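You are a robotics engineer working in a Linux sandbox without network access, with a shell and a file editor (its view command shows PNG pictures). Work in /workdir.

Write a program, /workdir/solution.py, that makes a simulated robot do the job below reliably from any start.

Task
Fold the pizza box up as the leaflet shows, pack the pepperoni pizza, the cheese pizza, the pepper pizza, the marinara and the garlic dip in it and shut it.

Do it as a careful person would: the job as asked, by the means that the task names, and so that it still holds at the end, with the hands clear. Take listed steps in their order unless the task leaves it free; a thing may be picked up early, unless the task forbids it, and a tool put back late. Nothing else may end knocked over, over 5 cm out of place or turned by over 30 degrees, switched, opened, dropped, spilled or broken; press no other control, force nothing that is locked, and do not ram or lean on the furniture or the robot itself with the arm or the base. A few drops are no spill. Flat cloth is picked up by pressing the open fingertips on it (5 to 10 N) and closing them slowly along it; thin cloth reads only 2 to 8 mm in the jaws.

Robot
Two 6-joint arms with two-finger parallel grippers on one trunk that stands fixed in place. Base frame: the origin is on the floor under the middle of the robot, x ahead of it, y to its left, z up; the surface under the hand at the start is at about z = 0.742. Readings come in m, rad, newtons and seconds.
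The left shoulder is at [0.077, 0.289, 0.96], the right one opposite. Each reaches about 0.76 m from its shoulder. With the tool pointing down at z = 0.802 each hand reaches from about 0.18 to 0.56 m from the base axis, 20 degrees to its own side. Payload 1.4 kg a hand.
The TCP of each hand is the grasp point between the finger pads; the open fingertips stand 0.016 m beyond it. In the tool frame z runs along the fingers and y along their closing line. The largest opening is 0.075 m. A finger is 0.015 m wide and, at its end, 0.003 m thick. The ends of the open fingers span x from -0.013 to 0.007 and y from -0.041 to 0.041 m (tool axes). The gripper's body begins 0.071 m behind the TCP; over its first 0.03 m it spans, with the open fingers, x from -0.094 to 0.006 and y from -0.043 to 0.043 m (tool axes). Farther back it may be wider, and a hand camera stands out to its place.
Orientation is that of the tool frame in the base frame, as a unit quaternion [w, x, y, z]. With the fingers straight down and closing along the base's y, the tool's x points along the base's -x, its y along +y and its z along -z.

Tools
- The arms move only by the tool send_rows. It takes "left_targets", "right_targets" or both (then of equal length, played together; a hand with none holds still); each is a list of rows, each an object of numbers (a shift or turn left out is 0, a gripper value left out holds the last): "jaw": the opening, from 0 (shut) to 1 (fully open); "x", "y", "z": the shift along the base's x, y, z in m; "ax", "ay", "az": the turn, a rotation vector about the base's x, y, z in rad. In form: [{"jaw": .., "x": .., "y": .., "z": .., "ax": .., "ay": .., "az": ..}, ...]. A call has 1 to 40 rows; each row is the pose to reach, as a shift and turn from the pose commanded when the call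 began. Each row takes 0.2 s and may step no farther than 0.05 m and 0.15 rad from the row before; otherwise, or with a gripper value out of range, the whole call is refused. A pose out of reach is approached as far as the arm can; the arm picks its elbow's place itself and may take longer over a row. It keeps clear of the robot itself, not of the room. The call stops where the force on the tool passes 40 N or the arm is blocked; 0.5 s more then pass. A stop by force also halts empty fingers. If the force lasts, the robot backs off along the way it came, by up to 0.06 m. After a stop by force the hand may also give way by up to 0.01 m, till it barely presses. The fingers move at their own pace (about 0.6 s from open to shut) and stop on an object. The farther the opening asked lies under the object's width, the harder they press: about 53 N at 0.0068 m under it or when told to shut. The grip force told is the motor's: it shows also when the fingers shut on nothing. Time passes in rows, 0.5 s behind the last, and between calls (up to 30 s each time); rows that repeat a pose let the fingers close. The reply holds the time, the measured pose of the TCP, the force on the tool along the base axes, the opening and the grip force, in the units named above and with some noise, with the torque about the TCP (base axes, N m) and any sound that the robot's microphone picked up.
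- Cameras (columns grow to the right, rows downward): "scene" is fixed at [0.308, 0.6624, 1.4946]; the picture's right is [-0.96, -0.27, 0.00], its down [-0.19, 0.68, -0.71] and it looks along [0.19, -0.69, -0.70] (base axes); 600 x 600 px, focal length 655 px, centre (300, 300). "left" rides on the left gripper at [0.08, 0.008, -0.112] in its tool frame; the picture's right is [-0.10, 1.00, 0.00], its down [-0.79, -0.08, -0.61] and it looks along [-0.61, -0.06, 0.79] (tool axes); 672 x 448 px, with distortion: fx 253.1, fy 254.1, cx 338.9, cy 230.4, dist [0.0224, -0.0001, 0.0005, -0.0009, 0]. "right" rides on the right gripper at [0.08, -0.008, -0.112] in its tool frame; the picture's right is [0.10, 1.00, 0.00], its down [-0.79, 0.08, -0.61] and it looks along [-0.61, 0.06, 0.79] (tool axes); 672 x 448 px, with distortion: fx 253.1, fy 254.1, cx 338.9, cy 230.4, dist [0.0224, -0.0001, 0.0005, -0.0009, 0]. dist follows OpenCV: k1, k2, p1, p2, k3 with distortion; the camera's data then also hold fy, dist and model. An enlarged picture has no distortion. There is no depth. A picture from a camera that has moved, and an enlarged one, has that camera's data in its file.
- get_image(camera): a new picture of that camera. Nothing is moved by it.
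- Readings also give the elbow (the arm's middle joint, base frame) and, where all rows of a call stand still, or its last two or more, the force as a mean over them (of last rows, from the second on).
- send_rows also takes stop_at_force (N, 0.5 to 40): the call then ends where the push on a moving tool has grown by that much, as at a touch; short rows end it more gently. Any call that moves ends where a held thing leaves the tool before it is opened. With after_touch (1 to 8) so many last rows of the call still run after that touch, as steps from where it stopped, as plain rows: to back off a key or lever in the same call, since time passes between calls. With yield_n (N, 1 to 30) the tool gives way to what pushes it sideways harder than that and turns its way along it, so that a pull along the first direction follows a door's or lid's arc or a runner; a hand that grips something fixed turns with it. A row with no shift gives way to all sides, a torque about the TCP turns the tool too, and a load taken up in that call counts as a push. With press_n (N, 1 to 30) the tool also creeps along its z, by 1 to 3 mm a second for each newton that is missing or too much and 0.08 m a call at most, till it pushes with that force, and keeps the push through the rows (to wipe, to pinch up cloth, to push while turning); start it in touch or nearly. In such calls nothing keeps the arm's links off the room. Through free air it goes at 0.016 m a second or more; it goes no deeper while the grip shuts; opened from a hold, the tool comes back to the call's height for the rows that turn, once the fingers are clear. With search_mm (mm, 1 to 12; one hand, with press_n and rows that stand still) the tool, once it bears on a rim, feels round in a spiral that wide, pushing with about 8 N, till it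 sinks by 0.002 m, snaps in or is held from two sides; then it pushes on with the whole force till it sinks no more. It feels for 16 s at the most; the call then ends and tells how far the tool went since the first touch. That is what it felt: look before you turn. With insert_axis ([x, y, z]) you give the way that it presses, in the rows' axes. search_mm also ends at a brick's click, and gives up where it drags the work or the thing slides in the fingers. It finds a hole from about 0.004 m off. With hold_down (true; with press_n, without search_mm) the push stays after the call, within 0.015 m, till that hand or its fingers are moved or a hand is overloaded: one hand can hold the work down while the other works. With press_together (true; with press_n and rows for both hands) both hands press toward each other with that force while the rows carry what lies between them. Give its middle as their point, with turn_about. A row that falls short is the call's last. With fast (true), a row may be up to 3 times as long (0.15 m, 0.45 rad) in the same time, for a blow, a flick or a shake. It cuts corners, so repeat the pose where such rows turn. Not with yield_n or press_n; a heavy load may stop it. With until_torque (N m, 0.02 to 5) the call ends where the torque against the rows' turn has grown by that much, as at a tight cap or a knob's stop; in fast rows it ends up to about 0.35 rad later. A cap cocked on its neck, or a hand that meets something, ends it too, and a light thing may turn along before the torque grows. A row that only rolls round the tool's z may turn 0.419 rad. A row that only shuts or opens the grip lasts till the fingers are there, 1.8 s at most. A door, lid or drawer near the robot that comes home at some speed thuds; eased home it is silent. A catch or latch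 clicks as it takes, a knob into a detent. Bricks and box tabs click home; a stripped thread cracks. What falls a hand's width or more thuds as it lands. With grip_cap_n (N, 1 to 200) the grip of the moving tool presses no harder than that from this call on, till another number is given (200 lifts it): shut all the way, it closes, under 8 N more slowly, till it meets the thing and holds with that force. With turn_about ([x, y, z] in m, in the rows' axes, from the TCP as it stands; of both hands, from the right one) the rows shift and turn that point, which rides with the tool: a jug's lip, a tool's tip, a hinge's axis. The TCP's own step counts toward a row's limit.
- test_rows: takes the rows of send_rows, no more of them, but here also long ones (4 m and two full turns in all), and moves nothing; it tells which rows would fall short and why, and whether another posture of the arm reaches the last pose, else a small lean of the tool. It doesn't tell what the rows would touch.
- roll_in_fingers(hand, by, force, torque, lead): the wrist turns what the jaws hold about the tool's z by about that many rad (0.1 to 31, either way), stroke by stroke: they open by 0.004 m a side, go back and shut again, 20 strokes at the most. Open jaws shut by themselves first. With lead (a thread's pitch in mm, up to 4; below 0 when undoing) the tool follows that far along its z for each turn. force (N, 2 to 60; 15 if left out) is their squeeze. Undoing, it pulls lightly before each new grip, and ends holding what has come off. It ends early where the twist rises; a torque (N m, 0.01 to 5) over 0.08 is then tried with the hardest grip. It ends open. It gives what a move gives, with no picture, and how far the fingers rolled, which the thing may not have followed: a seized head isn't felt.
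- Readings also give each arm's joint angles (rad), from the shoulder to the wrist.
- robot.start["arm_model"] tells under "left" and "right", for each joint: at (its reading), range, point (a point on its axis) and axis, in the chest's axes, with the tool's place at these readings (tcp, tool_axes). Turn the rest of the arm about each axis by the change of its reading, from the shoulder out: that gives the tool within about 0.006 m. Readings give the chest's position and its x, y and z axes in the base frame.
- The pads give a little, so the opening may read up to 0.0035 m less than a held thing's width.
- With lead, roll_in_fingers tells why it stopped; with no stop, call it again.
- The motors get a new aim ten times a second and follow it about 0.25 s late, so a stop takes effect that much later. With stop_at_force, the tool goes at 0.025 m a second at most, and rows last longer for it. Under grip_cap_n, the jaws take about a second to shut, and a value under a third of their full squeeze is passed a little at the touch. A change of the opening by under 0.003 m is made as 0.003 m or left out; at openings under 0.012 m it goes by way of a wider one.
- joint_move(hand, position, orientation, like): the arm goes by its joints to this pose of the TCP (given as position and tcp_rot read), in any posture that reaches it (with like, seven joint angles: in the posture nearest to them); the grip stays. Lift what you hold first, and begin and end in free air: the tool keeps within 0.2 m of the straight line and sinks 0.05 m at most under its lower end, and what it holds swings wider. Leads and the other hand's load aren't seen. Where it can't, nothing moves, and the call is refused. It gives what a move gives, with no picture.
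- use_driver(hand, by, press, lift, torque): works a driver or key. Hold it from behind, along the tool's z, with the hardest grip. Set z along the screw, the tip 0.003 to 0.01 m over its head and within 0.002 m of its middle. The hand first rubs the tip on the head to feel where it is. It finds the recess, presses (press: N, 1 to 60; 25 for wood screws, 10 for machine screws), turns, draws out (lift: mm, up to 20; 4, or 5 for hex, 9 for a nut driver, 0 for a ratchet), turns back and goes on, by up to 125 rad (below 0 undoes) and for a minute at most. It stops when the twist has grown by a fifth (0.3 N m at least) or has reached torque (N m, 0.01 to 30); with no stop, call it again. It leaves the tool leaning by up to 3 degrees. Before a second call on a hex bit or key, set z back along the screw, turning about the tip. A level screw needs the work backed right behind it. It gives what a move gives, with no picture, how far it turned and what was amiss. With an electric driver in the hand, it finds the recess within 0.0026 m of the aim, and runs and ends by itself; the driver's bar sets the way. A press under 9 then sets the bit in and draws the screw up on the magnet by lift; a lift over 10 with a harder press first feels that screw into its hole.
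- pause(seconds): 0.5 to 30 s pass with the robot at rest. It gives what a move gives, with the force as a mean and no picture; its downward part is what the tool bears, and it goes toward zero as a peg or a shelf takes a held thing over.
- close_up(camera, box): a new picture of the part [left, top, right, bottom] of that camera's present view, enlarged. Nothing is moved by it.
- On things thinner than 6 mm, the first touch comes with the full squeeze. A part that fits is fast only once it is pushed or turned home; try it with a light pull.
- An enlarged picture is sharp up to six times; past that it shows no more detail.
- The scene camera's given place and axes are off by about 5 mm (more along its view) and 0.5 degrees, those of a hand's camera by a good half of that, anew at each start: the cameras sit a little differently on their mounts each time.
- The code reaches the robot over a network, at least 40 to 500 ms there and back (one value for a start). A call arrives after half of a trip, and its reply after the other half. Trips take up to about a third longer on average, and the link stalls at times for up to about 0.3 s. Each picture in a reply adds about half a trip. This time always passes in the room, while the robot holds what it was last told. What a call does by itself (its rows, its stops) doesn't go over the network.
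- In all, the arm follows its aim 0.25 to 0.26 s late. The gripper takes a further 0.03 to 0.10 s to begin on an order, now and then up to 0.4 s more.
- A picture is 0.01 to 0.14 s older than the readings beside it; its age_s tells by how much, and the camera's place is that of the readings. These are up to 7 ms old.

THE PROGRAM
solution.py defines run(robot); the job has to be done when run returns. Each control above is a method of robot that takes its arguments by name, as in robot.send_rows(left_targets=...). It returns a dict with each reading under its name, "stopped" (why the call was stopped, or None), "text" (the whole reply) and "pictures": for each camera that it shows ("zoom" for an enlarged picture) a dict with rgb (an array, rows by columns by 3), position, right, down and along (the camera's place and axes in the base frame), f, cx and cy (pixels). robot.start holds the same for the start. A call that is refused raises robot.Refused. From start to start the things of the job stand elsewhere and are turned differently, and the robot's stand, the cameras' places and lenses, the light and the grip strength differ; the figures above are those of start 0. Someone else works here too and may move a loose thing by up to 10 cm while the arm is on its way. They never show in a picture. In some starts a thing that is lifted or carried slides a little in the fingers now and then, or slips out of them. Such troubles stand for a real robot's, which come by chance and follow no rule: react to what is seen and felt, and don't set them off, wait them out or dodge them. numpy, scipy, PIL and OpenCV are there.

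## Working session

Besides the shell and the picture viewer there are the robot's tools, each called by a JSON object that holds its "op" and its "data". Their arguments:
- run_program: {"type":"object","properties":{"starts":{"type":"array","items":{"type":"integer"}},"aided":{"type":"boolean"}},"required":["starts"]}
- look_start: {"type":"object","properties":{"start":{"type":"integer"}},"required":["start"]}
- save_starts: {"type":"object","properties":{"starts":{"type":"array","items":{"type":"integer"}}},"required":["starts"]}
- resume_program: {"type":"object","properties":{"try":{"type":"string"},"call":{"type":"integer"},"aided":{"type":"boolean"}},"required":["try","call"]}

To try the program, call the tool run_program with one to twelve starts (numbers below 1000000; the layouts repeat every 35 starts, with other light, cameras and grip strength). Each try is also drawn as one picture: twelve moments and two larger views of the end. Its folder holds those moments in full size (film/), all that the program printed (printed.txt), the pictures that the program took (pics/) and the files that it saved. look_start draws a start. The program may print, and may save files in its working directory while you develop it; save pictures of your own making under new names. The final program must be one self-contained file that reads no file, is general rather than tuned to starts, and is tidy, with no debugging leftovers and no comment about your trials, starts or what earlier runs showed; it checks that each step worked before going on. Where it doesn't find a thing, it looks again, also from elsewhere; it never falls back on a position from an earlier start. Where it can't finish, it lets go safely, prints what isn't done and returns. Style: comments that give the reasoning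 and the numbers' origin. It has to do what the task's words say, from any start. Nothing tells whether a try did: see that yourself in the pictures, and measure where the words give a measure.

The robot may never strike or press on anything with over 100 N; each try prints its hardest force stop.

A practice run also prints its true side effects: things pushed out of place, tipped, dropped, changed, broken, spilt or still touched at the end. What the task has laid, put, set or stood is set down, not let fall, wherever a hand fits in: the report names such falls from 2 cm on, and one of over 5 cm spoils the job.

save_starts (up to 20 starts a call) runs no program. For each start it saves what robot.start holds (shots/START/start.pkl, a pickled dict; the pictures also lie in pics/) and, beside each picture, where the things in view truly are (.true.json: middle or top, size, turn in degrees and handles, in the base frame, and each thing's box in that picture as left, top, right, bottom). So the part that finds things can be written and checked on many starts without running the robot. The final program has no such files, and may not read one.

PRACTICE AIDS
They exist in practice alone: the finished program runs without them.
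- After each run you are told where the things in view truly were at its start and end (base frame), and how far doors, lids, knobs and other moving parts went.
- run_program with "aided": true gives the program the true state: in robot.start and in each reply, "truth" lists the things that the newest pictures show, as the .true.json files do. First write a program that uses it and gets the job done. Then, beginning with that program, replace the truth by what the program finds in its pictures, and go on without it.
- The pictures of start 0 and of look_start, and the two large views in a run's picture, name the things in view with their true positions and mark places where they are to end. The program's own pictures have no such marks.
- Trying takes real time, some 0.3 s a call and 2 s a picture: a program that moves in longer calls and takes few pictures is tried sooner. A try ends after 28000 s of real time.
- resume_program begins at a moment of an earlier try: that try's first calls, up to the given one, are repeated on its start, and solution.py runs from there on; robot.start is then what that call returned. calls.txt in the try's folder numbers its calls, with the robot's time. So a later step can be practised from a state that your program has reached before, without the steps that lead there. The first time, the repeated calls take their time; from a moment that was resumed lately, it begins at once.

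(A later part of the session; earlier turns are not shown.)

```bash
cd /workdir && cat src/01_geom.py src/02_box.py src/03_arm.py src/04_solids.py
```

```text
import cmath
import contextlib
import heapq
import itertools
import math
import re
from collections import namedtuple
from functools import lru_cache, partial

import cv2
import numpy as np
from scipy.ndimage import map_coordinates
from scipy.optimize import minimize
from scipy.spatial import ConvexHull, cKDTree
from scipy.spatial.transform import Rotation

# Lengths are in millimetres and angles in degrees throughout, except for joint angles and
# rotation vectors (rad). Poses are 4 x 4 matrices. Only the calls to the robot use metres.

HANDS = ("left", "right")
IDENTITY = np.eye(4)


def turn(vector):
    """The matrix of a rotation vector."""
    x, y, z = map(float, vector)
    angle = math.hypot(x, y, z) or 1e-12
    c, s, t = math.cos(angle), math.sin(angle) / angle, (1 - math.cos(angle)) / angle ** 2
    return np.array([[c + t * x * x, t * x * y - s * z, t * x * z + s * y],
                     [t * x * y + s * z, c + t * y * y, t * y * z - s * x],
                     [t * x * z - s * y, t * y * z + s * x, c + t * z * z]])


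def rotvec(matrix):
    return Rotation.from_matrix(matrix).as_rotvec()


def rx(degrees):
    return turn([math.radians(degrees), 0, 0])


def ry(degrees):
    return turn([0, math.radians(degrees), 0])


def rz(degrees):
    return turn([0, 0, math.radians(degrees)])


def sin(degrees):
    return math.sin(math.radians(degrees))


def cos(degrees):
    return math.cos(math.radians(degrees))


def unit(vector):
    vector = np.asarray(vector, float)
    return vector / np.maximum(np.linalg.norm(vector, axis=-1, keepdims=True), 1e-9)


def pose(position=(0, 0, 0), rotation=np.eye(3)):
    matrix = IDENTITY.copy()
    matrix[:3, :3], matrix[:3, 3] = rotation, position
    return matrix


def inverse(matrix):
    return pose(-matrix[:3, 3] @ matrix[:3, :3], matrix[:3, :3].T)


def apply(matrix, points):
    return np.asarray(points, float) @ matrix[:3, :3].T + matrix[:3, 3]


def about(point, vector):
    """The turn by a rotation vector about an axis through a point."""
    rotation = turn(vector)
    return pose(point - rotation @ point, rotation)


def between(first, last, share):
    swing = rotvec(last[:3, :3] @ first[:3, :3].T)
    return pose(first[:3, 3] + share * (last[:3, 3] - first[:3, 3]), turn(share * swing) @ first[:3, :3])


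def read_pose(reading, hand):
    w, x, y, z = reading[hand + "_tcp_rot"]
    return pose(1000 * np.array(reading[hand + "_position"]), Rotation.from_quat([x, y, z, w]).as_matrix())


# ---------------------------------------------------------------------------------------------
# The box. Its frame lies in the middle of the base, half way through the card, with x toward
# the lid and y to the left. The outlines are those of the flat blank, measured from above.
# ---------------------------------------------------------------------------------------------

CARD = 3.0
HALF_X, HALF_Y = 76.5, 91.5    # the creases round the base
WALL = 49.5                    # from a wall's crease to its upper edge
EAR_X = 73.5                   # the ears' creases


def mirrored(half):
    return half + [(x, -y) for x, y in reversed(half)]


def blank_panels():
    """name: (parent, a point of the crease, the crease's axis, convex outline)."""
    panels = {
        "base": (None, (0, 0), (0, 0), mirrored([(76.5, 91.5), (-76.5, 91.5)])),
        "front": ("base", (-76.5, 0), (0, 1), mirrored([(-76.5, 93.2), (-125.8, 93.2)])),
        "top": ("front", (-125.8, 0), (0, 1), mirrored([(-125.8, 89), (-132.5, 89)])),
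        "inner": ("top", (-132.5, 0), (0, 1), mirrored([(-132.5, 89), (-179.3, 86)])),
        "back": ("base", (76.5, 0), (0, -1), mirrored([(126, 92), (76.5, 92)])),
        "lid": ("back", (126, 0), (0, -1), mirrored([(270, 88), (126, 88)])),
        "lip": ("lid", (270, 0), (0, -1), mirrored([(313, 70.5), (270, 83.3)])),
    }
    for side, s in (("left", 1), ("right", -1)):
        ear = [(73.5, 95.3), (132, 95.3), (132, 129.2), (112, 139.2), (73.5, 139.2)]
        flap = [(134, 88), (136, 96.5), (141, 104), (149.5, 111.7), (163, 120.6), (179, 128.7),
                (248.5, 128.7), (265.5, 88)]
        panels[side] = ("base", (0, s * 91.5), (s, 0),
                        [(75, s * 91.5), (75, s * 141.2), (-75, s * 141.2), (-75, s * 91.5)])
        panels[side + " back ear"] = (side, (73.5, 0), (0, -1), [(x, s * y) for x, y in ear])
        panels[side + " front ear"] = (side, (-73.5, 0), (0, 1), [(-x, s * y) for x, y in ear])
        panels[side + " flap"] = ("lid", (0, s * 86.7), (s, 0), [(x, s * y) for x, y in flap])
    return panels


PANELS = blank_panels()
CREASES = [name for name in PANELS if name != "base"]


@lru_cache(2000)
def hinged(name, angle):
    _, point, axis, _ = PANELS[name]
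    return about(np.r_[point, 0.0], np.radians(angle) * np.r_[axis, 0.0])


def panel_poses(angles):
    """For each panel, the motion that takes it from the flat blank to the folded box."""
    poses = {"base": np.eye(4)}
    for name in CREASES:
        poses[name] = poses[PANELS[name][0]] @ hinged(name, angles[name])
    return poses


def sides_of(outline):
    """Start, end and outward normal of each side of a convex outline."""
    start = np.array(outline, float)
    end = np.roll(start, -1, 0)
    normal = unit((end - start)[:, ::-1] * [1, -1])
    normal *= np.sign(np.sum(normal * (start - start.mean(0)), 1))[:, None]
    return start, end, normal


PANEL_SIDES = {name: sides_of(panel[3]) for name, panel in PANELS.items()}


def outside(name, points):
    """How far points of the blank's plane lie outside a panel (below 0 inside it)."""
    start, _, normal = PANEL_SIDES[name]
    return (points[..., :2] @ normal.T - np.sum(start * normal, 1)).max(-1)


def blank_edges(spacing=4.0):
    """Points along the blank's edges: their panel, place, outward normal, and whether they lie on a crease.

    Creases count as edges round the two panels that end up on top of the box.
    """
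    found = []
    for number, name in enumerate(PANELS):
        sides = list(zip(*PANEL_SIDES[name]))
        for s in (1, -1) * (name == "base"):    # the slots for the tabs
            start, end, normal = sides_of([(-72, s * 32), (-67.3, s * 32), (-67.3, s * 69), (-72, s * 69)])
            sides += zip(start, end, -normal)
        for start, end, normal in sides:
            count = max(1, int(np.linalg.norm(end - start) / spacing))
            for share in (np.arange(count) + 0.5) / count:
                point = start + share * (end - start)
                creased = any(outside(other, point + 0.5 * normal) < 0 for other in PANELS if other != name)
                if name == "inner" and normal[0] < -0.9 and 33 < abs(point[1]) < 68:
                    point = point + 3 * normal    # the tabs
                if not creased or name in ("top", "lid"):
                    found.append((number, np.r_[point + creased * (normal * (1, 0)), 0], np.r_[normal, 0], creased))
    return [np.array(column) for column in zip(*found)]


EDGE_PANEL, EDGE_POINT, EDGE_NORMAL, EDGE_CREASED = blank_edges()


def carries(crease, panel):
    return panel is not None and (panel == crease or carries(crease, PANELS[panel][0]))


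CARRIES = np.array([[carries(crease, panel) for panel in PANELS] for crease in PANELS])


def carried_edges(*creases):
    """Which edge points move with any of these creases."""
    return CARRIES[[list(PANELS).index(name) for name in creases]].any(0)[EDGE_PANEL]


@lru_cache(None)
def crease_frame(name, along=0.0):
    """A frame of the flat blank on a crease, by its panel's middle: x along it, y into the panel."""
    _, point, axis, outline = PANELS[name]
    x = np.r_[axis, 0.0]
    ends = np.array(outline) @ axis
    return pose(np.r_[point, 0] + x * (along + (ends.min() + ends.max()) / 2), np.c_[x, np.cross((0, 0, 1), x), (0, 0, 1)])


@lru_cache(None)
def far_edge(name):
    """The corners of a panel that lie farthest from its crease, in the crease's frame."""
    corners = apply(inverse(crease_frame(name)), [(x, y, 0) for x, y in PANELS[name][3]])
    return corners[corners[:, 1] > corners[:, 1].max() - 0.1]


def width_of(name):
    return far_edge(name)[0, 1]
# ---------------------------------------------------------------------------------------------
# The arms: a turning base, three parallel hinges, and two wrist joints whose axes meet.
# ---------------------------------------------------------------------------------------------

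TIP = np.array([1.0, 0.0, 16.0])    # the middle of the fingertips' ends, in the tool frame


class Chain:
    """One arm's kinematics, from the robot's own description."""

    def __init__(self, start, hand):
        model = start["arm_model"][hand]
        real = [i for i, axis in enumerate(model["axis"]) if any(axis)]
        chest = pose(1000 * np.array(start["chest position"]), np.array(start["chest axes"]).T)
        self.limits = np.array(model["range"])[real]
        self.points = apply(chest, 1000 * np.array(model["point"])[real])
        self.axes = unit(np.array(model["axis"])[real] @ chest[:3, :3].T)
        self.tool = chest @ pose(1000 * np.array(model["tcp"]), turn(rotvec(np.array(model["tool_axes"]).T)))
        # With all joints at zero the arm stands straight up and its axes lie along the base's.
        self.tool, self.points, axes = self.forward(-np.array(model["at"])[real])
        self.axes, self.tool[:3, :3] = axes.round(), self.tool[:3, :3].round()
        self.wrist = apply(inverse(self.tool), [self.points[5, 0], self.points[0, 1], self.points[5, 2]])
        # The links in the arm's plane, as complex numbers: the real part is up, the imaginary part outward.
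        places = (self.points - self.points[0]) @ [1j, 0, 1]
        self.links = np.diff(places[[0, 1, 2, 3, 5]]).tolist()

    def forward(self, joints):
        """The tool's pose, and a point and the direction of each joint's axis."""
        moved = [IDENTITY]
        for point, vector in zip(self.points, self.axes * joints[:, None]):
            moved.append(moved[-1] @ about(point, vector))
        frames = np.array(moved[:-1])
        points, axes = np.einsum("nij,knj->kni", frames[:, :3, :3], [self.points, self.axes])
        return moved[-1] @ self.tool, points + frames[:, :3, 3], axes

    def solve(self, tool):
        """Joint angles for a tool pose, elbow up. Beyond its reach the elbow comes out bent backward."""
        x, y, z = (apply(tool, self.wrist) - self.points[0]).tolist()
        bearing = math.atan2(y, x)
        rotation = turn([0, 0, -bearing]) @ tool[:3, :3] @ self.tool[:3, :3].T
        pointing = rotation @ self.tool[:3, 2]
        pitch = math.atan2(pointing[0], pointing[2]) % math.tau
        swing = math.acos(max(-1, min(pointing @ self.tool[:3, 2], 1)))
        rest = turn(-swing * self.axes[4]) @ turn([0, -pitch, 0]) @ rotation
        foot, upper, fore, hand = self.links
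        goal = complex(z, math.hypot(x, y)) - hand * cmath.exp(1j * pitch) - foot
        stretch = (abs(goal) ** 2 - abs(upper) ** 2 - abs(fore) ** 2) / (2 * abs(upper * fore))
        elbow = (math.acos(max(stretch, -1)) if stretch < 1 else -math.acosh(stretch)) - cmath.phase(fore / upper)
        shoulder = cmath.phase(goal / (upper + fore * cmath.exp(1j * elbow)))
        return np.array([bearing * self.axes[0, 2], shoulder, elbow, pitch - shoulder - elbow, swing,
                         math.atan2(rest[0, 2], rest[0, 0])])

    def within(self, joints):
        low, high = self.limits.T + [[0.01], [-0.01]]
        low[2] = np.radians(20)
        return np.clip(joints, low, high)

    def room(self, joints):
        """Degrees left before a joint's end, or half the mm left before the elbow is straight (at 14 degrees)."""
        bend = joints[2] - math.radians(14)
        return min(math.degrees(((joints[:, None] - self.limits) * (1, -1)).min()), 32 * bend * abs(bend))

# ---------------------------------------------------------------------------------------------
# Convex solids, to tell what a camera can see and what a hand would meet.
# ---------------------------------------------------------------------------------------------

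def solid(corners):
    """The planes (n, d) of the corners' hull: n . x + d < 0 inside."""
    return np.unique(ConvexHull(corners).equations.round(5), axis=0)


def lofted(*layers):
    """Corners in the tool frame, from layers (height over the fingertips, x from, to, y from, to)."""
    return np.array([(x, y, TIP[2] - h) for h, x0, x1, y0, y1 in layers for x in (x0, x1) for y in (y0, y1)])


# The gripper as measured in pictures from the side. A finger is a triangular plate: its edge on
# the camera's side is straight, the other slants at 45 degrees.
FINGER_PARTS = [lofted((0, -4.5, 6.5, 0, 2.2), (28, -32, 7, 0, 6.8)),
                lofted((28, -32, 7, 0, 6.8), (55, -62, 7, 1, 18.5)),
                lofted((55, -62, 7, 1, 18.5), (66, -94, 7, 2, 23.5), (83, -94, 7, 2, 23.5))]
HAND_PARTS = [lofted((77, -94, 7, -43, 43), (105, -94, 7, -43, 43)),
              lofted((105, -72, -16, -28, 28), (210, -72, -16, -28, 28)),
              lofted((133, -16, 75, -12, 12), (143, -16, 75, -12, 12)),
              lofted((123, 72, 100, -20, 20), (153, 72, 100, -20, 20))]
FINGER_SOLIDS = {s: [solid(part * [1, s, 1]) for part in FINGER_PARTS] for s in (1, -1)}
HAND_SOLIDS = [solid(part) for part in HAND_PARTS]
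PANEL_SOLIDS = [solid([(x, y, z) for x, y in panel[3] for z in (-CARD / 2, CARD / 2)]) for panel in PANELS.values()]


def wireframe(parts, spacing=14):
    """Points along the edges of eight-cornered parts."""
    return np.unique(np.vstack([np.linspace(part[i], part[i | bit], 2 + int(np.linalg.norm(part[i] - part[i | bit]) / spacing))
                                for part in parts for i in range(8) for bit in (1, 2, 4)]).round(2), axis=0)


FINGER_POINTS, HAND_POINTS = wireframe(FINGER_PARTS), wireframe(HAND_PARTS, 25)


@lru_cache(100)
def hand_points(gap):
    finger = FINGER_POINTS + (0, gap / 2, 0)
    return np.r_[finger, finger * (1, -1, 1), HAND_POINTS]


def block(low, high):
    return np.c_[np.r_[np.eye(3), -np.eye(3)], np.r_[-np.asarray(high, float), low]]


def hand_solids(tool, gap, with_camera=True):
    """(pose, planes) of a gripper's parts."""
    parts = [(tool @ pose((0, s * gap / 2, 0)), planes) for s in (1, -1) for planes in FINGER_SOLIDS[s]]
    return parts + [(tool, planes) for planes in HAND_SOLIDS[:4 if with_camera else 2]]


def link_solids(points, axes):
    """(pose, planes) of square beams round an arm's links and its wrist motor."""
    wrist = points[5] + axes[5] * ((points[4] - points[5]) @ axes[5])
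    parts = []
    for first, last, across in ((points[1], points[2], axes[1]), (points[2], points[3], axes[1]),
                                (points[3], wrist, axes[1]), (wrist, wrist + 60 * unit(points[4] - wrist), axes[1])):
        along = unit(last - first)
        frame = pose(first, np.c_[along, across, np.cross(along, across)])
        parts.append((frame, block((-40, -42, -42), (np.linalg.norm(last - first) + 40, 42, 42))))
    return parts


def hides(frame, planes, eye, points, margin):
    """Which of the lines from the eye to the points pass through a solid grown by a margin."""
    normals = planes[:, :3] @ frame[:3, :3].T
    gap = (eye - frame[:3, 3]) @ normals.T + planes[:, 3] - margin
    rate = (points - eye) @ normals.T
    crossing = -gap / np.where(np.abs(rate) < 1e-9, 1e-9, rate)
    enter = np.where(rate <= -1e-9, crossing, 0).max(1, initial=0)
    leave = np.where(rate > -1e-9, crossing, 1).min(1, initial=1)
    return enter < leave


def distance_to(solids):
    """A function that tells how near any of its points comes to any of the (pose, planes)."""
    most = max(len(planes) for _, planes in solids)
    table = np.empty((most, len(solids), 4), np.float32)
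    for number, (frame, planes) in enumerate(solids):
        table[:len(planes), number] = planes @ inverse(frame)
        table[len(planes):, number] = table[0, number]
    normals, offsets = table[..., :3].reshape(-1, 3), table[..., 3].reshape(-1, 1)
    return lambda points: float((normals @ np.float32(points.T) + offsets).reshape(most, -1).max(0).min())
```

```bash
cd /workdir && cat src/05_view.py src/06_belief.py src/07_find.py
```

```text
# ---------------------------------------------------------------------------------------------
# Pictures.
# ---------------------------------------------------------------------------------------------

class View:
    """A picture with its lens, its stated pose and its edges."""

    NORMAL_WEIGHT = 20.0    # a radian between two edges counts as so many pixels

    def __init__(self, camera, picture):
        self.camera = camera
        self.rgb = np.asarray(picture["rgb"])
        self.size = np.array(self.rgb.shape[1::-1])
        self.focal = np.array([picture["f"], picture.get("fy", picture["f"])])
        self.centre = np.array([picture["cx"], picture["cy"]]) - 0.5
        self.distortion = picture.get("dist", [0] * 5)
        axes = np.c_[picture["right"], picture["down"], picture["along"]]
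        self.stated = pose(1000 * np.array(picture["position"]), turn(rotvec(axes)))
        self.find_edges()

    def project(self, points):
        """Pixels of points in the camera's frame."""
        flat = points[..., :2] / np.maximum(points[..., 2:], 1)
        radius2 = np.minimum(np.sum(flat ** 2, -1, keepdims=True), 4)
        k1, k2, p1, p2, _ = self.distortion
        skew = np.array([p2, p1])
        bent = flat * (1 + k1 * radius2 + k2 * radius2 ** 2 + 2 * (flat @ skew)[..., None]) + radius2 * skew
        return bent * self.focal + self.centre

    def within(self, pixels, margin=3):
        return np.all((pixels > margin) & (pixels < self.size - 1 - margin), -1)

    def find_edges(self):
        """Edges with normals that point off the card.

        The darkest colour channel, less the excess of green, is high on white card and low on
        the table, on the card's brown cut faces and on anything coloured.
        """
        image = cv2.GaussianBlur(self.rgb.astype(np.float32), (0, 0), 0.8)
        green = np.maximum(image[..., 1] - (image[..., 0] + image[..., 2]) / 2, 0)
        white = np.log(np.maximum(image.min(2) - green, 0) + 60)
        gx, gy = cv2.Sobel(white, -1, 1, 0) / 8, cv2.Sobel(white, -1, 0, 1) / 8
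        rows, columns = np.nonzero(cv2.Canny(np.int16(gx * 1e4), np.int16(gy * 1e4), 120, 240, L2gradient=True))
        normals = -unit(np.c_[gx[rows, columns], gy[rows, columns]])
        pixels = np.c_[columns, rows].astype(float)
        before, peak, after = (map_coordinates(np.hypot(gx, gy), (pixels + k * normals).T[::-1], order=1,
                                               mode="nearest") for k in (-1, 0, 1))
        offset = 0.5 * (before - after) / np.minimum(before - 2 * peak + after, -1e-6)
        edges = np.c_[pixels + normals * np.clip(offset, -0.7, 0.7)[:, None], self.NORMAL_WEIGHT * normals]
        # Shading on card stays under this slope. Stronger edges are filed a second time, far from the rest.
        strong = edges[peak > 0.06]
        self.tree = cKDTree(np.r_[np.c_[edges, np.zeros(len(edges))], np.c_[strong, np.full(len(strong), 1000)]])

    def nearest(self, pixels, normals, strong, reach):
        """Distance across to the nearest edge of like direction and strength, and whether one is in reach."""
        kind = np.broadcast_to(np.c_[self.NORMAL_WEIGHT * normals, 1000 * strong], (*pixels.shape[:-1], 3))
        distance, index = self.tree.query(np.concatenate([pixels, kind], -1), distance_upper_bound=reach)
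        found = np.isfinite(distance)
        across = np.sum((self.tree.data[np.where(found, index, 0), :2] - pixels) * normals, -1)
        return np.where(found, across, 0), found

    def fingertip(self, guess):
        """The top of the dark finger that rises to about this pixel, or None."""
        half, zoom = 22, 4
        patch = cv2.getRectSubPix(self.rgb.max(2), (2 * half + 1, 2 * half + 1), tuple(map(float, guess)))
        patch = cv2.resize(patch, None, fx=zoom, fy=zoom, interpolation=cv2.INTER_CUBIC)
        dark, light = np.percentile(patch[-zoom * 3:], 10), np.percentile(patch[:zoom * half], 40)
        _, labels = cv2.connectedComponents(np.uint8(patch < (dark + light) / 2))
        rows, columns = np.nonzero(labels == labels[-1, np.argmin(patch[-1])])
        if light < dark + 40 or rows.min() < zoom:
            return None
        top = np.array([columns[rows < rows.min() + 1.5 * zoom].mean() + 0.5, rows.min()])
        return guess + top / zoom - 0.5 - half


# ---------------------------------------------------------------------------------------------
# One Kalman filter for the box's pose, its crease angles, and the errors of arms and cameras.
# The box itself is the calibration target: every picture of it also tells where that hand is.
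# ---------------------------------------------------------------------------------------------

def small_motion(values):
    """The pose for a shift (mm) and a rotation vector (degrees)."""
    return pose(values[:3], turn(np.radians(values[3:])))


def twists(frame):
    """(velocity at the origin, spin) for a mm along, and a degree about, each axis of a frame."""
    axes = frame[:3, :3].T
    return np.r_[np.c_[axes, np.zeros((3, 3))], hinge_twists(frame[:3, 3], axes)]


def hinge_twists(points, axes):
    return np.radians(np.c_[np.cross(points, axes), axes])


class Belief:
    # Standard deviations (mm, degrees) before anything has been seen, after the robot's data.
    # "play" is what the model leaves out; it is drawn anew for each picture.
    ARM_SPREAD = {"joints": [1.2, 1.2, 1.2, 3, 2, 2], "foot": [8, 4, 3, 0.8, 0.8, 0.1],
                  "mount": [3, 3, 3, 0.3, 0.3, 0.3], "play": [0.5, 0.5, 0.5, 0.2, 0.2, 0.2]}
    # Creases in a row are sought together, over these angles.
    ROWS = [("front", "top", "inner"), ("back", "lid")]
    RANGES = {"front": range(0, 97, 6), "top": (3, 35, 82), "inner": range(0, 131, 8),
              "back": range(0, 91, 6), "lid": range(-9, 100, 3)}
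    WRIST_SAG = 0.0075    # degrees that the wrist's hinge gives per mm of the hand's overhang

    def __init__(self, start, chains):
        self.chains, self.reading = chains, start
        self.locked = set()    # the creases that the front wall's tabs hold fast
        spread = {"box": [15, 15, 8, 0.01, 0.01, 3], "scene": [5, 5, 10, 0.5, 0.5, 0.5]}
        spread.update({name: [0.01] for name in CREASES})
        spread.update({(hand, name): values for hand in HANDS for name, values in self.ARM_SPREAD.items()})
        ends = np.cumsum([len(values) for values in spread.values()])
        self.part = {name: np.arange(end - len(values), end) for (name, values), end in zip(spread.items(), ends)}
        self.state = np.zeros(ends[-1])
        self.covariance = np.diag(np.concatenate(list(spread.values())) ** 2.0)

    def __getitem__(self, name):
        values = self.state[self.part[name]]
        return values if len(values) > 1 else values[0]

    def spread(self, name):
        return np.sqrt(self.covariance[self.part[name], self.part[name]]).squeeze()

    def loosen(self, name, spread):
        self.covariance[self.part[name], self.part[name]] += np.square(spread)

    def assume(self, name, value, spread):
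        """Forget what was known about a part of the state."""
        self.state[self.part[name]] = value
        self.covariance[self.part[name]] = self.covariance[:, self.part[name]] = 0
        self.loosen(name, spread)

    def vague(self):
        return [name for name in CREASES if self.spread(name) > 8]

    def box_may_slide(self, distance):
        self.loosen("box", [distance, distance, 0, 0, 0, distance / 2])

    @property
    def box(self):
        return small_motion(self["box"])

    def put_box(self, place):
        self.state[self.part["box"][[0, 1, 5]]] = *place[:2, 3], np.degrees(rotvec(place[:3, :3])[2])

    @property
    def angles(self):
        return {name: self[name] for name in CREASES}

    def panel(self, name, changes):
        """A panel's pose, were some crease angles or the box's pose different."""
        if name == "base":
            return changes["box"] if "box" in changes else self.box
        return self.panel(PANELS[name][0], changes) @ hinged(name, changes[name] if name in changes else self[name])

    def panels(self, changes):
        box = changes.get("box", self.box)
        return {name: box @ frame for name, frame in panel_poses({**self.angles, **changes}).items()}

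    def edges(self, changes):
        """The points of the blank's edges, were some crease angles or the box's pose different."""
        frames = np.array(list(self.panels(changes).values()))[EDGE_PANEL]
        return np.einsum("nij,nj->ni", frames[:, :3, :3], EDGE_POINT) + frames[:, :3, 3]

    def joints(self, hand):
        return self.chains[hand].solve(read_pose(self.reading, hand))    # finer than their own readings

    def gap(self, hand):
        return 1000 * self.reading[hand + "_finger_gap"]

    def offsets(self, hand, joints):
        """By how much the joints truly stand beyond their readings."""
        offsets = self[hand, "joints"]
        offsets[3] += self.WRIST_SAG * (74 + 56 * np.sin(joints[4])) * np.sin(joints[1:4].sum())
        return np.radians(offsets)

    def foot(self, hand):
        """The motion that takes an arm's base from its stated pose to its true one."""
        point = self.chains[hand].points[0]
        return pose(point) @ small_motion(self[hand, "foot"]) @ pose(-point)

    def tool_at(self, hand, joints):
        """The tool's true pose at these joint readings."""
        return self.foot(hand) @ self.chains[hand].forward(joints + self.offsets(hand, joints))[0]

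    def joints_for(self, hand, tool):
        joints = self.chains[hand].solve(inverse(self.foot(hand)) @ tool)
        return joints - self.offsets(hand, joints - self.offsets(hand, joints))

    def tool(self, hand):
        return self.tool_at(hand, self.joints(hand))

    def camera(self, view):
        """The true pose of a view's camera, and its twist for each entry of the state."""
        slopes, hand = np.zeros((len(self.state), 6)), view.camera
        if hand == "scene":
            slopes[self.part["scene"]] = twists(view.stated)
            return view.stated @ small_motion(self["scene"]), slopes
        tool = self.tool(hand) @ small_motion(self[hand, "play"])
        camera = tool @ self.mount(view)
        _, points, axes = self.chains[hand].forward(self.joints(hand))
        for name, rows in (("joints", hinge_twists(points, axes)), ("foot", twists(pose(points[0]))),
                           ("mount", twists(camera)), ("play", twists(tool))):
            slopes[self.part[hand, name]] = rows
        return camera, slopes

    def mount(self, view):
        return inverse(read_pose(self.reading, view.camera)) @ view.stated @ small_motion(self[view.camera, "mount"])

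    def measure(self, slopes, errors, spread):
        gain = self.covariance @ slopes.T @ np.linalg.inv(slopes @ self.covariance @ slopes.T
                                                          + spread ** 2 * np.eye(len(errors)))
        self.state = self.state + gain @ errors
        self.covariance = self.covariance - gain @ slopes @ self.covariance

    def see_fingertips(self, view):
        """Find a hand camera's mount from its own fingertips. Tells whether they were seen."""
        apex = self.gap(view.camera) / 2 + 1.7    # half a fingertip's thickness outside the gap
        tips = apply(inverse(self.mount(view)), [(6, apex, 15.5), (6, -apex, 15.5)])
        expected = view.project(tips)
        seen = [view.fingertip(pixel) for pixel in expected]
        if any(pixel is None for pixel in seen):
            return False
        slopes, errors = np.zeros((4, len(self.state))), (seen - expected).ravel()
        slopes[:, self.part[view.camera, "mount"]] = np.transpose(
            [(view.project(apply(small_motion(-0.1 * step), tips)) - expected).ravel() / 0.1 for step in np.eye(6)])
        if errors @ np.linalg.solve(slopes @ self.covariance @ slopes.T + 0.25 * np.eye(4), errors) > 20:
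            return False
        self.measure(slopes, errors, 0.5)
        return True

    def arm_solids(self, hand, joints=None):
        joints = self.joints(hand) if joints is None else joints
        links = link_solids(*self.chains[hand].forward(joints)[1:])
        return hand_solids(self.tool_at(hand, joints), self.gap(hand)) + links

    def robot_solids(self, camera):
        """The parts of the robot that may hide things from a camera."""
        solids = [(np.eye(4), block((-200, -400, 745), (145, 400, 865)))]
        for hand in HANDS:
            solids += hand_solids(self.tool(hand), self.gap(hand), False) if hand == camera else self.arm_solids(hand)
        return solids

    def box_solids(self):
        return list(zip(self.panels({}).values(), PANEL_SOLIDS))

    def outline(self, view, index, solids=None):
        """These points of the cut edges as a view should show them; with solids, only the visible ones."""
        camera, slopes = self.camera(view)
        eye, to_camera = camera[:3, 3], inverse(camera)
        frames = np.array(list(self.panels({}).values()))
        frame = frames[EDGE_PANEL[index]]
        points = np.einsum("nij,nj->ni", frame[:, :3, :3], EDGE_POINT[index]) + frame[:, :3, 3]
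        outward = np.einsum("nij,nj->ni", frame[:, :3, :3], EDGE_NORMAL[index])
        facing = np.sum(unit(eye - points) * frame[:, :3, 2], 1)
        face = frame[:, :3, 2] * np.sign(facing)[:, None]
        points = points + face * CARD / 2    # the rim of the face that is turned to the camera
        local = apply(to_camera, points)
        pixels = view.project(local)
        along = view.project(apply(to_camera, points + np.cross(face, outward))) - pixels
        normals = unit(along[:, ::-1] * [-1, 1])
        # Where the brown cut face shows, the edge is strong. Where it doesn't, card before card has no edge.
        cut = np.sum((view.project(apply(to_camera, points - face * CARD)) - pixels) * normals, 1) * ~EDGE_CREASED[index]
        keep = np.ones(len(index), bool)
        if solids is not None:
            creased, slot = EDGE_CREASED[index], EDGE_PANEL[index] == 0
            keep = (local[:, 2] > 25) & view.within(pixels) & ~(slot & (self["top"] > 60))
            # Outer faces that look sideways are as dark as the table.
            keep &= np.where(facing < 0, (face[:, 2] > 0.5) | (cut > 1.2), ~creased)
            ends = points + 0.3 * face + 0.3 * outward
            for blocker, planes in solids:
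                keep[keep] = ~hides(blocker, planes, eye, ends[keep], 3)
            bare = (cut < 0.5) & ~slot    # the table shows through the base's slots
            ends[bare] = 2 * (points + 3 * outward)[bare] - eye
            for blocker, planes in zip(frames, PANEL_SOLIDS):
                keep[keep] = ~hides(blocker, planes, eye, ends[keep], 0)
        return Outline(index[keep], points[keep], local[keep], pixels[keep], normals[keep], cut[keep] > 1.2,
                       np.minimum(np.linalg.norm(along[keep], axis=1), 1), camera, slopes, frames)

    def edge_slopes(self, view, line):
        """Pixels that each edge point moves across its edge, per unit of each entry of the state."""
        gradient = np.transpose([np.sum((view.project(line.local + 0.1 * step) - line.pixels) * line.normals, 1) / 0.1
                                 for step in np.eye(3)]) @ line.camera[:3, :3].T
        wrench = np.c_[gradient, np.cross(line.points, gradient)]
        slopes = -wrench @ line.slopes.T
        slopes[:, self.part["box"]] = wrench @ twists(pose(self["box"][:3])).T
        for number, (name, (_, point, axis, _)) in enumerate(PANELS.items()):
            if name != "base":
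                frame = line.frames[number]
                twist = hinge_twists(apply(frame, [(*point, 0)]), [frame[:3, :3] @ (*axis, 0)])
                slopes[:, self.part[name]] = wrench @ twist.T * CARRIES[number, EDGE_PANEL[line.index]][:, None]
        return slopes

    def support(self, view, line, blur=1.5):
        """For each edge point, from 0 to 1, how well the picture bears it out."""
        across, found = view.nearest(line.pixels, line.normals, line.strong, 2 * blur + 4)
        return found * np.exp(-0.5 * (across / blur) ** 2)

    def evidence(self, view, line, blur=1.5):
        """Edges that are seen count for a pose, those that are missing count against it."""
        return np.sum(line.weights * (self.support(view, line, blur) - 0.3))

    def sweep(self, view, names, solids):
        """Try creases at all angles, with a mild liking for the expected ones, and keep the best."""
        entries = np.concatenate([self.part[name] for name in names])
        expected, spread = self.state[entries], np.array([self.spread(name) for name in names])
        edges, scores = np.flatnonzero(carried_edges(*names)), {}
        for angles in itertools.product(*(self.RANGES.get(name, range(-39, 150, 3)) for name in names)):
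            self.state[entries] = angles
            scores[angles] = (self.evidence(view, self.outline(view, edges, solids), 3)
                              - 3 * np.log1p(0.5 * np.sum(((angles - expected) / spread) ** 2)))
        self.state[entries] = max(scores, key=scores.get)

    def refine(self, view, edges, prior, stiffness, solids):
        """Draw the state onto the picture's edges, by Gauss-Newton steps that trust ever less."""
        for round_, blur in enumerate((8, 5, 3, 2, 1.5, 1.2, 1.2)):
            line = self.outline(view, edges, solids) if round_ in (0, 3, 5) else self.outline(view, line.index)
            across, found = view.nearest(line.pixels, line.normals, line.strong, 2.5 * blur + 4)
            # Neighbouring points err together, so each counts as if it were 1.5 px off at least.
            weights = line.weights * found / (1 + (across / blur) ** 2) ** 2 / max(blur, 1.5) ** 2
            slopes = self.edge_slopes(view, line)
            information = stiffness + slopes.T @ (slopes * weights[:, None])
            self.state = self.state + np.linalg.solve(
                information, slopes.T @ (weights * across) - stiffness @ (self.state - prior))
        change = self.state - prior
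        score = self.evidence(view, self.outline(view, edges, solids)) - 0.5 * change @ stiffness @ change
        return score, self.state, information

    def fit(self, view, solids):
        """Fit the parts of the box whose shape is known, then seek each vague crease by itself.

        A crease stays vague unless its own edges are plainly seen.
        """
        for hand in HANDS:
            self.assume((hand, "play"), 0, self.ARM_SPREAD["play"])
        prior, stiffness = self.state.copy(), np.linalg.inv(self.covariance)
        vague = self.vague()
        edges = np.flatnonzero(~carried_edges(*vague))
        line = self.outline(view, edges, solids)
        # Edges only draw from nearby, so start from the most promising of many random states too.
        draws = np.random.default_rng(0).standard_normal((600, len(prior))) @ np.linalg.cholesky(self.covariance).T
        for name in vague:
            draws[:, self.part[name]] = 0
        some = slice(None, None, 1 + len(line.index) // 120)
        shifts = draws @ self.edge_slopes(view, line)[some].T
        across, found = view.nearest(line.pixels[some] + shifts[..., None] * line.normals[some], line.normals[some],
                                     line.strong[some], 12)
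        promise = (found * np.exp(-0.5 * (across / 5) ** 2)) @ line.weights[some]
        results = []
        for self.state in [prior, *(prior + draws[np.argsort(-promise)[:3]])]:
            results.append(self.refine(view, edges, prior, stiffness, solids))
        _, self.state, information = max(results, key=lambda result: result[0])
        for name in list(vague):
            row = [other for other in self.row_of(name) if other in vague]
            others = [other for other in vague if other not in row]
            if row[:1] != [name] or any(carries(other, name) for other in others):
                continue
            before = self.state.copy()
            self.sweep(view, row, solids)
            _, _, sharper = self.refine(view, np.flatnonzero(carried_edges(name) | ~carried_edges(*others)), prior, stiffness, solids)
            line = self.outline(view, np.flatnonzero(carried_edges(name)), solids)
            borne = np.bincount(EDGE_PANEL[line.index], line.weights * (self.support(view, line) - 0.45), len(PANELS))
            plain = [other for other, best in zip(PANELS, np.maximum(borne, CARRIES @ borne)) if other in row and best > 2]
            if name in plain:
                vague, information = [other for other in vague if other not in plain], sharper
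            else:
                self.state = before
        spreads = {name: self.spread(name) for name in vague}
        self.covariance = np.linalg.inv(information)
        self.covariance = (self.covariance + self.covariance.T) / 2
        for name, spread in spreads.items():
            self.assume(name, prior[self.part[name]], spread)

    def row_of(self, name):
        return next((row for row in self.ROWS if name in row), (name,))

    def see_box(self, view, least=0.75):
        """Take a picture in if the box can be made to fit it, and tell whether it could.

        The crease of a panel whose edges are missing is doubted and sought anew; failing that,
        the box's place is doubted.
        """
        state, covariance, vague = self.state, self.covariance, self.vague()
        solids, fits = self.robot_solids(view.camera), []
        for slide, share in ((0, least), (12, 0.8)):
            doubted = set()
            for _ in range(3):
                self.state, self.covariance = state.copy(), covariance.copy()
                self.box_may_slide(slide)
                for name in set(CREASES) - self.locked:    # bent creases creep a little
                    self.loosen(name, 10 if name in doubted else 0.7 * (abs(self[name]) > 4))
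                self.fit(view, solids)
                line = self.outline(view, np.flatnonzero(~carried_edges(*set(vague) & set(self.vague()))), solids)
                due, seen = (np.bincount(EDGE_PANEL[line.index], weights, len(PANELS))
                             for weights in (line.weights, line.weights * self.support(view, line)))
                self.share=seen.sum()/max(due.sum(),1);self.doubted=sorted(doubted);tell_fit(self,view)    # DEV
                if seen.sum() > max(share * due.sum(), 15):
                    fits.append((seen.sum() - 0.3 * due.sum() - 2 * len(doubted), self.state, self.covariance))
                lacking = np.maximum(0.5 * due - seen, CARRIES @ (0.5 * due - seen))
                missing = {other for name, lack in zip(CREASES, lacking[1:]) if lack > 2 for other in self.row_of(name)}
                if missing <= doubted | self.locked:
                    break
                doubted |= missing
            if fits:
                break
        _, self.state, self.covariance = max(fits, key=lambda fit: fit[0], default=(0, state, covariance))
        return bool(fits)


Outline = namedtuple("Outline", "index points local pixels normals strong weights camera slopes frames")


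# ---------------------------------------------------------------------------------------------
# Finding things on the table, in pictures redrawn as seen from above.
# ---------------------------------------------------------------------------------------------

def from_above(belief, view, xs, ys, height):
    """A view's colours over a level grid (rows along x), and where the robot doesn't hide them."""
    camera, _ = belief.camera(view)
    points = np.stack([*np.meshgrid(xs, ys, indexing="ij"), np.full((len(xs), len(ys)), height)], -1)
    local = apply(inverse(camera), points)
    pixels = view.project(local).astype(np.float32)
    coarse = points[::3, ::3]
    hidden = np.zeros(coarse.shape[:2], np.uint8)
    for frame, planes in belief.robot_solids(view.camera):
        hidden |= hides(frame, planes, camera[:3, 3], coarse.reshape(-1, 3), 3).reshape(hidden.shape)
    hidden = np.repeat(np.repeat(hidden, 3, 0), 3, 1)[:len(xs), :len(ys)]
    colours = cv2.remap(view.rgb, pixels, None, cv2.INTER_LINEAR).astype(np.float32)
    return colours, view.within(pixels) & (local[..., 2] > 25) & (hidden == 0)


def find_box(belief, view):
    """Seek the box wherever the arms could work on it, and tell whether it was found.

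    It is tried where its shape, as the camera would see it, best matches what is white.
    """
    step, height = 3.0, belief["box"][2]
    xs, ys = np.arange(-70, 930, step), np.arange(-750, 550, step)
    colours, seen = from_above(belief, view, xs, ys, height)
    green = colours[..., 1] - (colours[..., 0] + colours[..., 2]) / 2
    table = seen & (green > 0.06 * colours[..., 1]) & (colours[..., 1] >= colours[..., 0])
    level = np.median(colours[table].min(1)) if table.any() else 120
    white = seen & ~table & (colours.min(2) > level) & (colours.min(2) > 0.75 * colours.max(2))
    evidence = np.float32(white) - np.float32(seen & ~white) * np.where(table, 1, 0.3).astype(np.float32)
    eye = belief.camera(view)[0][:3, 3] - belief["box"][:3]
    origin, places = np.array([90, 115]), []
    for yaw in range(-60, 61, 3):
        shape = np.zeros((215, 210), np.uint8)
        for name, frame in panel_poses(belief.angles).items():
            corners = apply(frame, [(x, y, 0) for x, y in PANELS[name][3]]) @ rz(yaw).T
            corners = (eye + (corners - eye) * eye[2] / (eye[2] - corners[:, 2:]))[:, :2] / step + origin
            cv2.fillConvexPoly(shape, np.int32(corners[:, ::-1].round()), 1)
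        # Card inside the outline and none in a band of 2 cm round it.
        template = 2 * np.float32(shape) - cv2.dilate(shape, np.ones((15, 15)))
        _, score, _, (column, row) = cv2.minMaxLoc(cv2.matchTemplate(evidence, template, cv2.TM_CCORR))
        places.append((score, xs[row + origin[0]], ys[column + origin[1]], yaw))
    state, covariance, tried = belief.state, belief.covariance, []
    for _, *place in sorted(places, reverse=True):
        if len(tried) < 3 and all(np.abs(np.subtract(place, other) * (1, 1, 2)).max() > 12 for other in tried):
            tried.append(place)
            belief.state, belief.covariance = state.copy(), covariance.copy()
            belief.state[belief.part["box"][[0, 1, 5]]] = place
            belief.box_may_slide(10)
            if belief.see_box(view, 0.7):
                return True
    belief.state, belief.covariance = state, covariance
    return False
```

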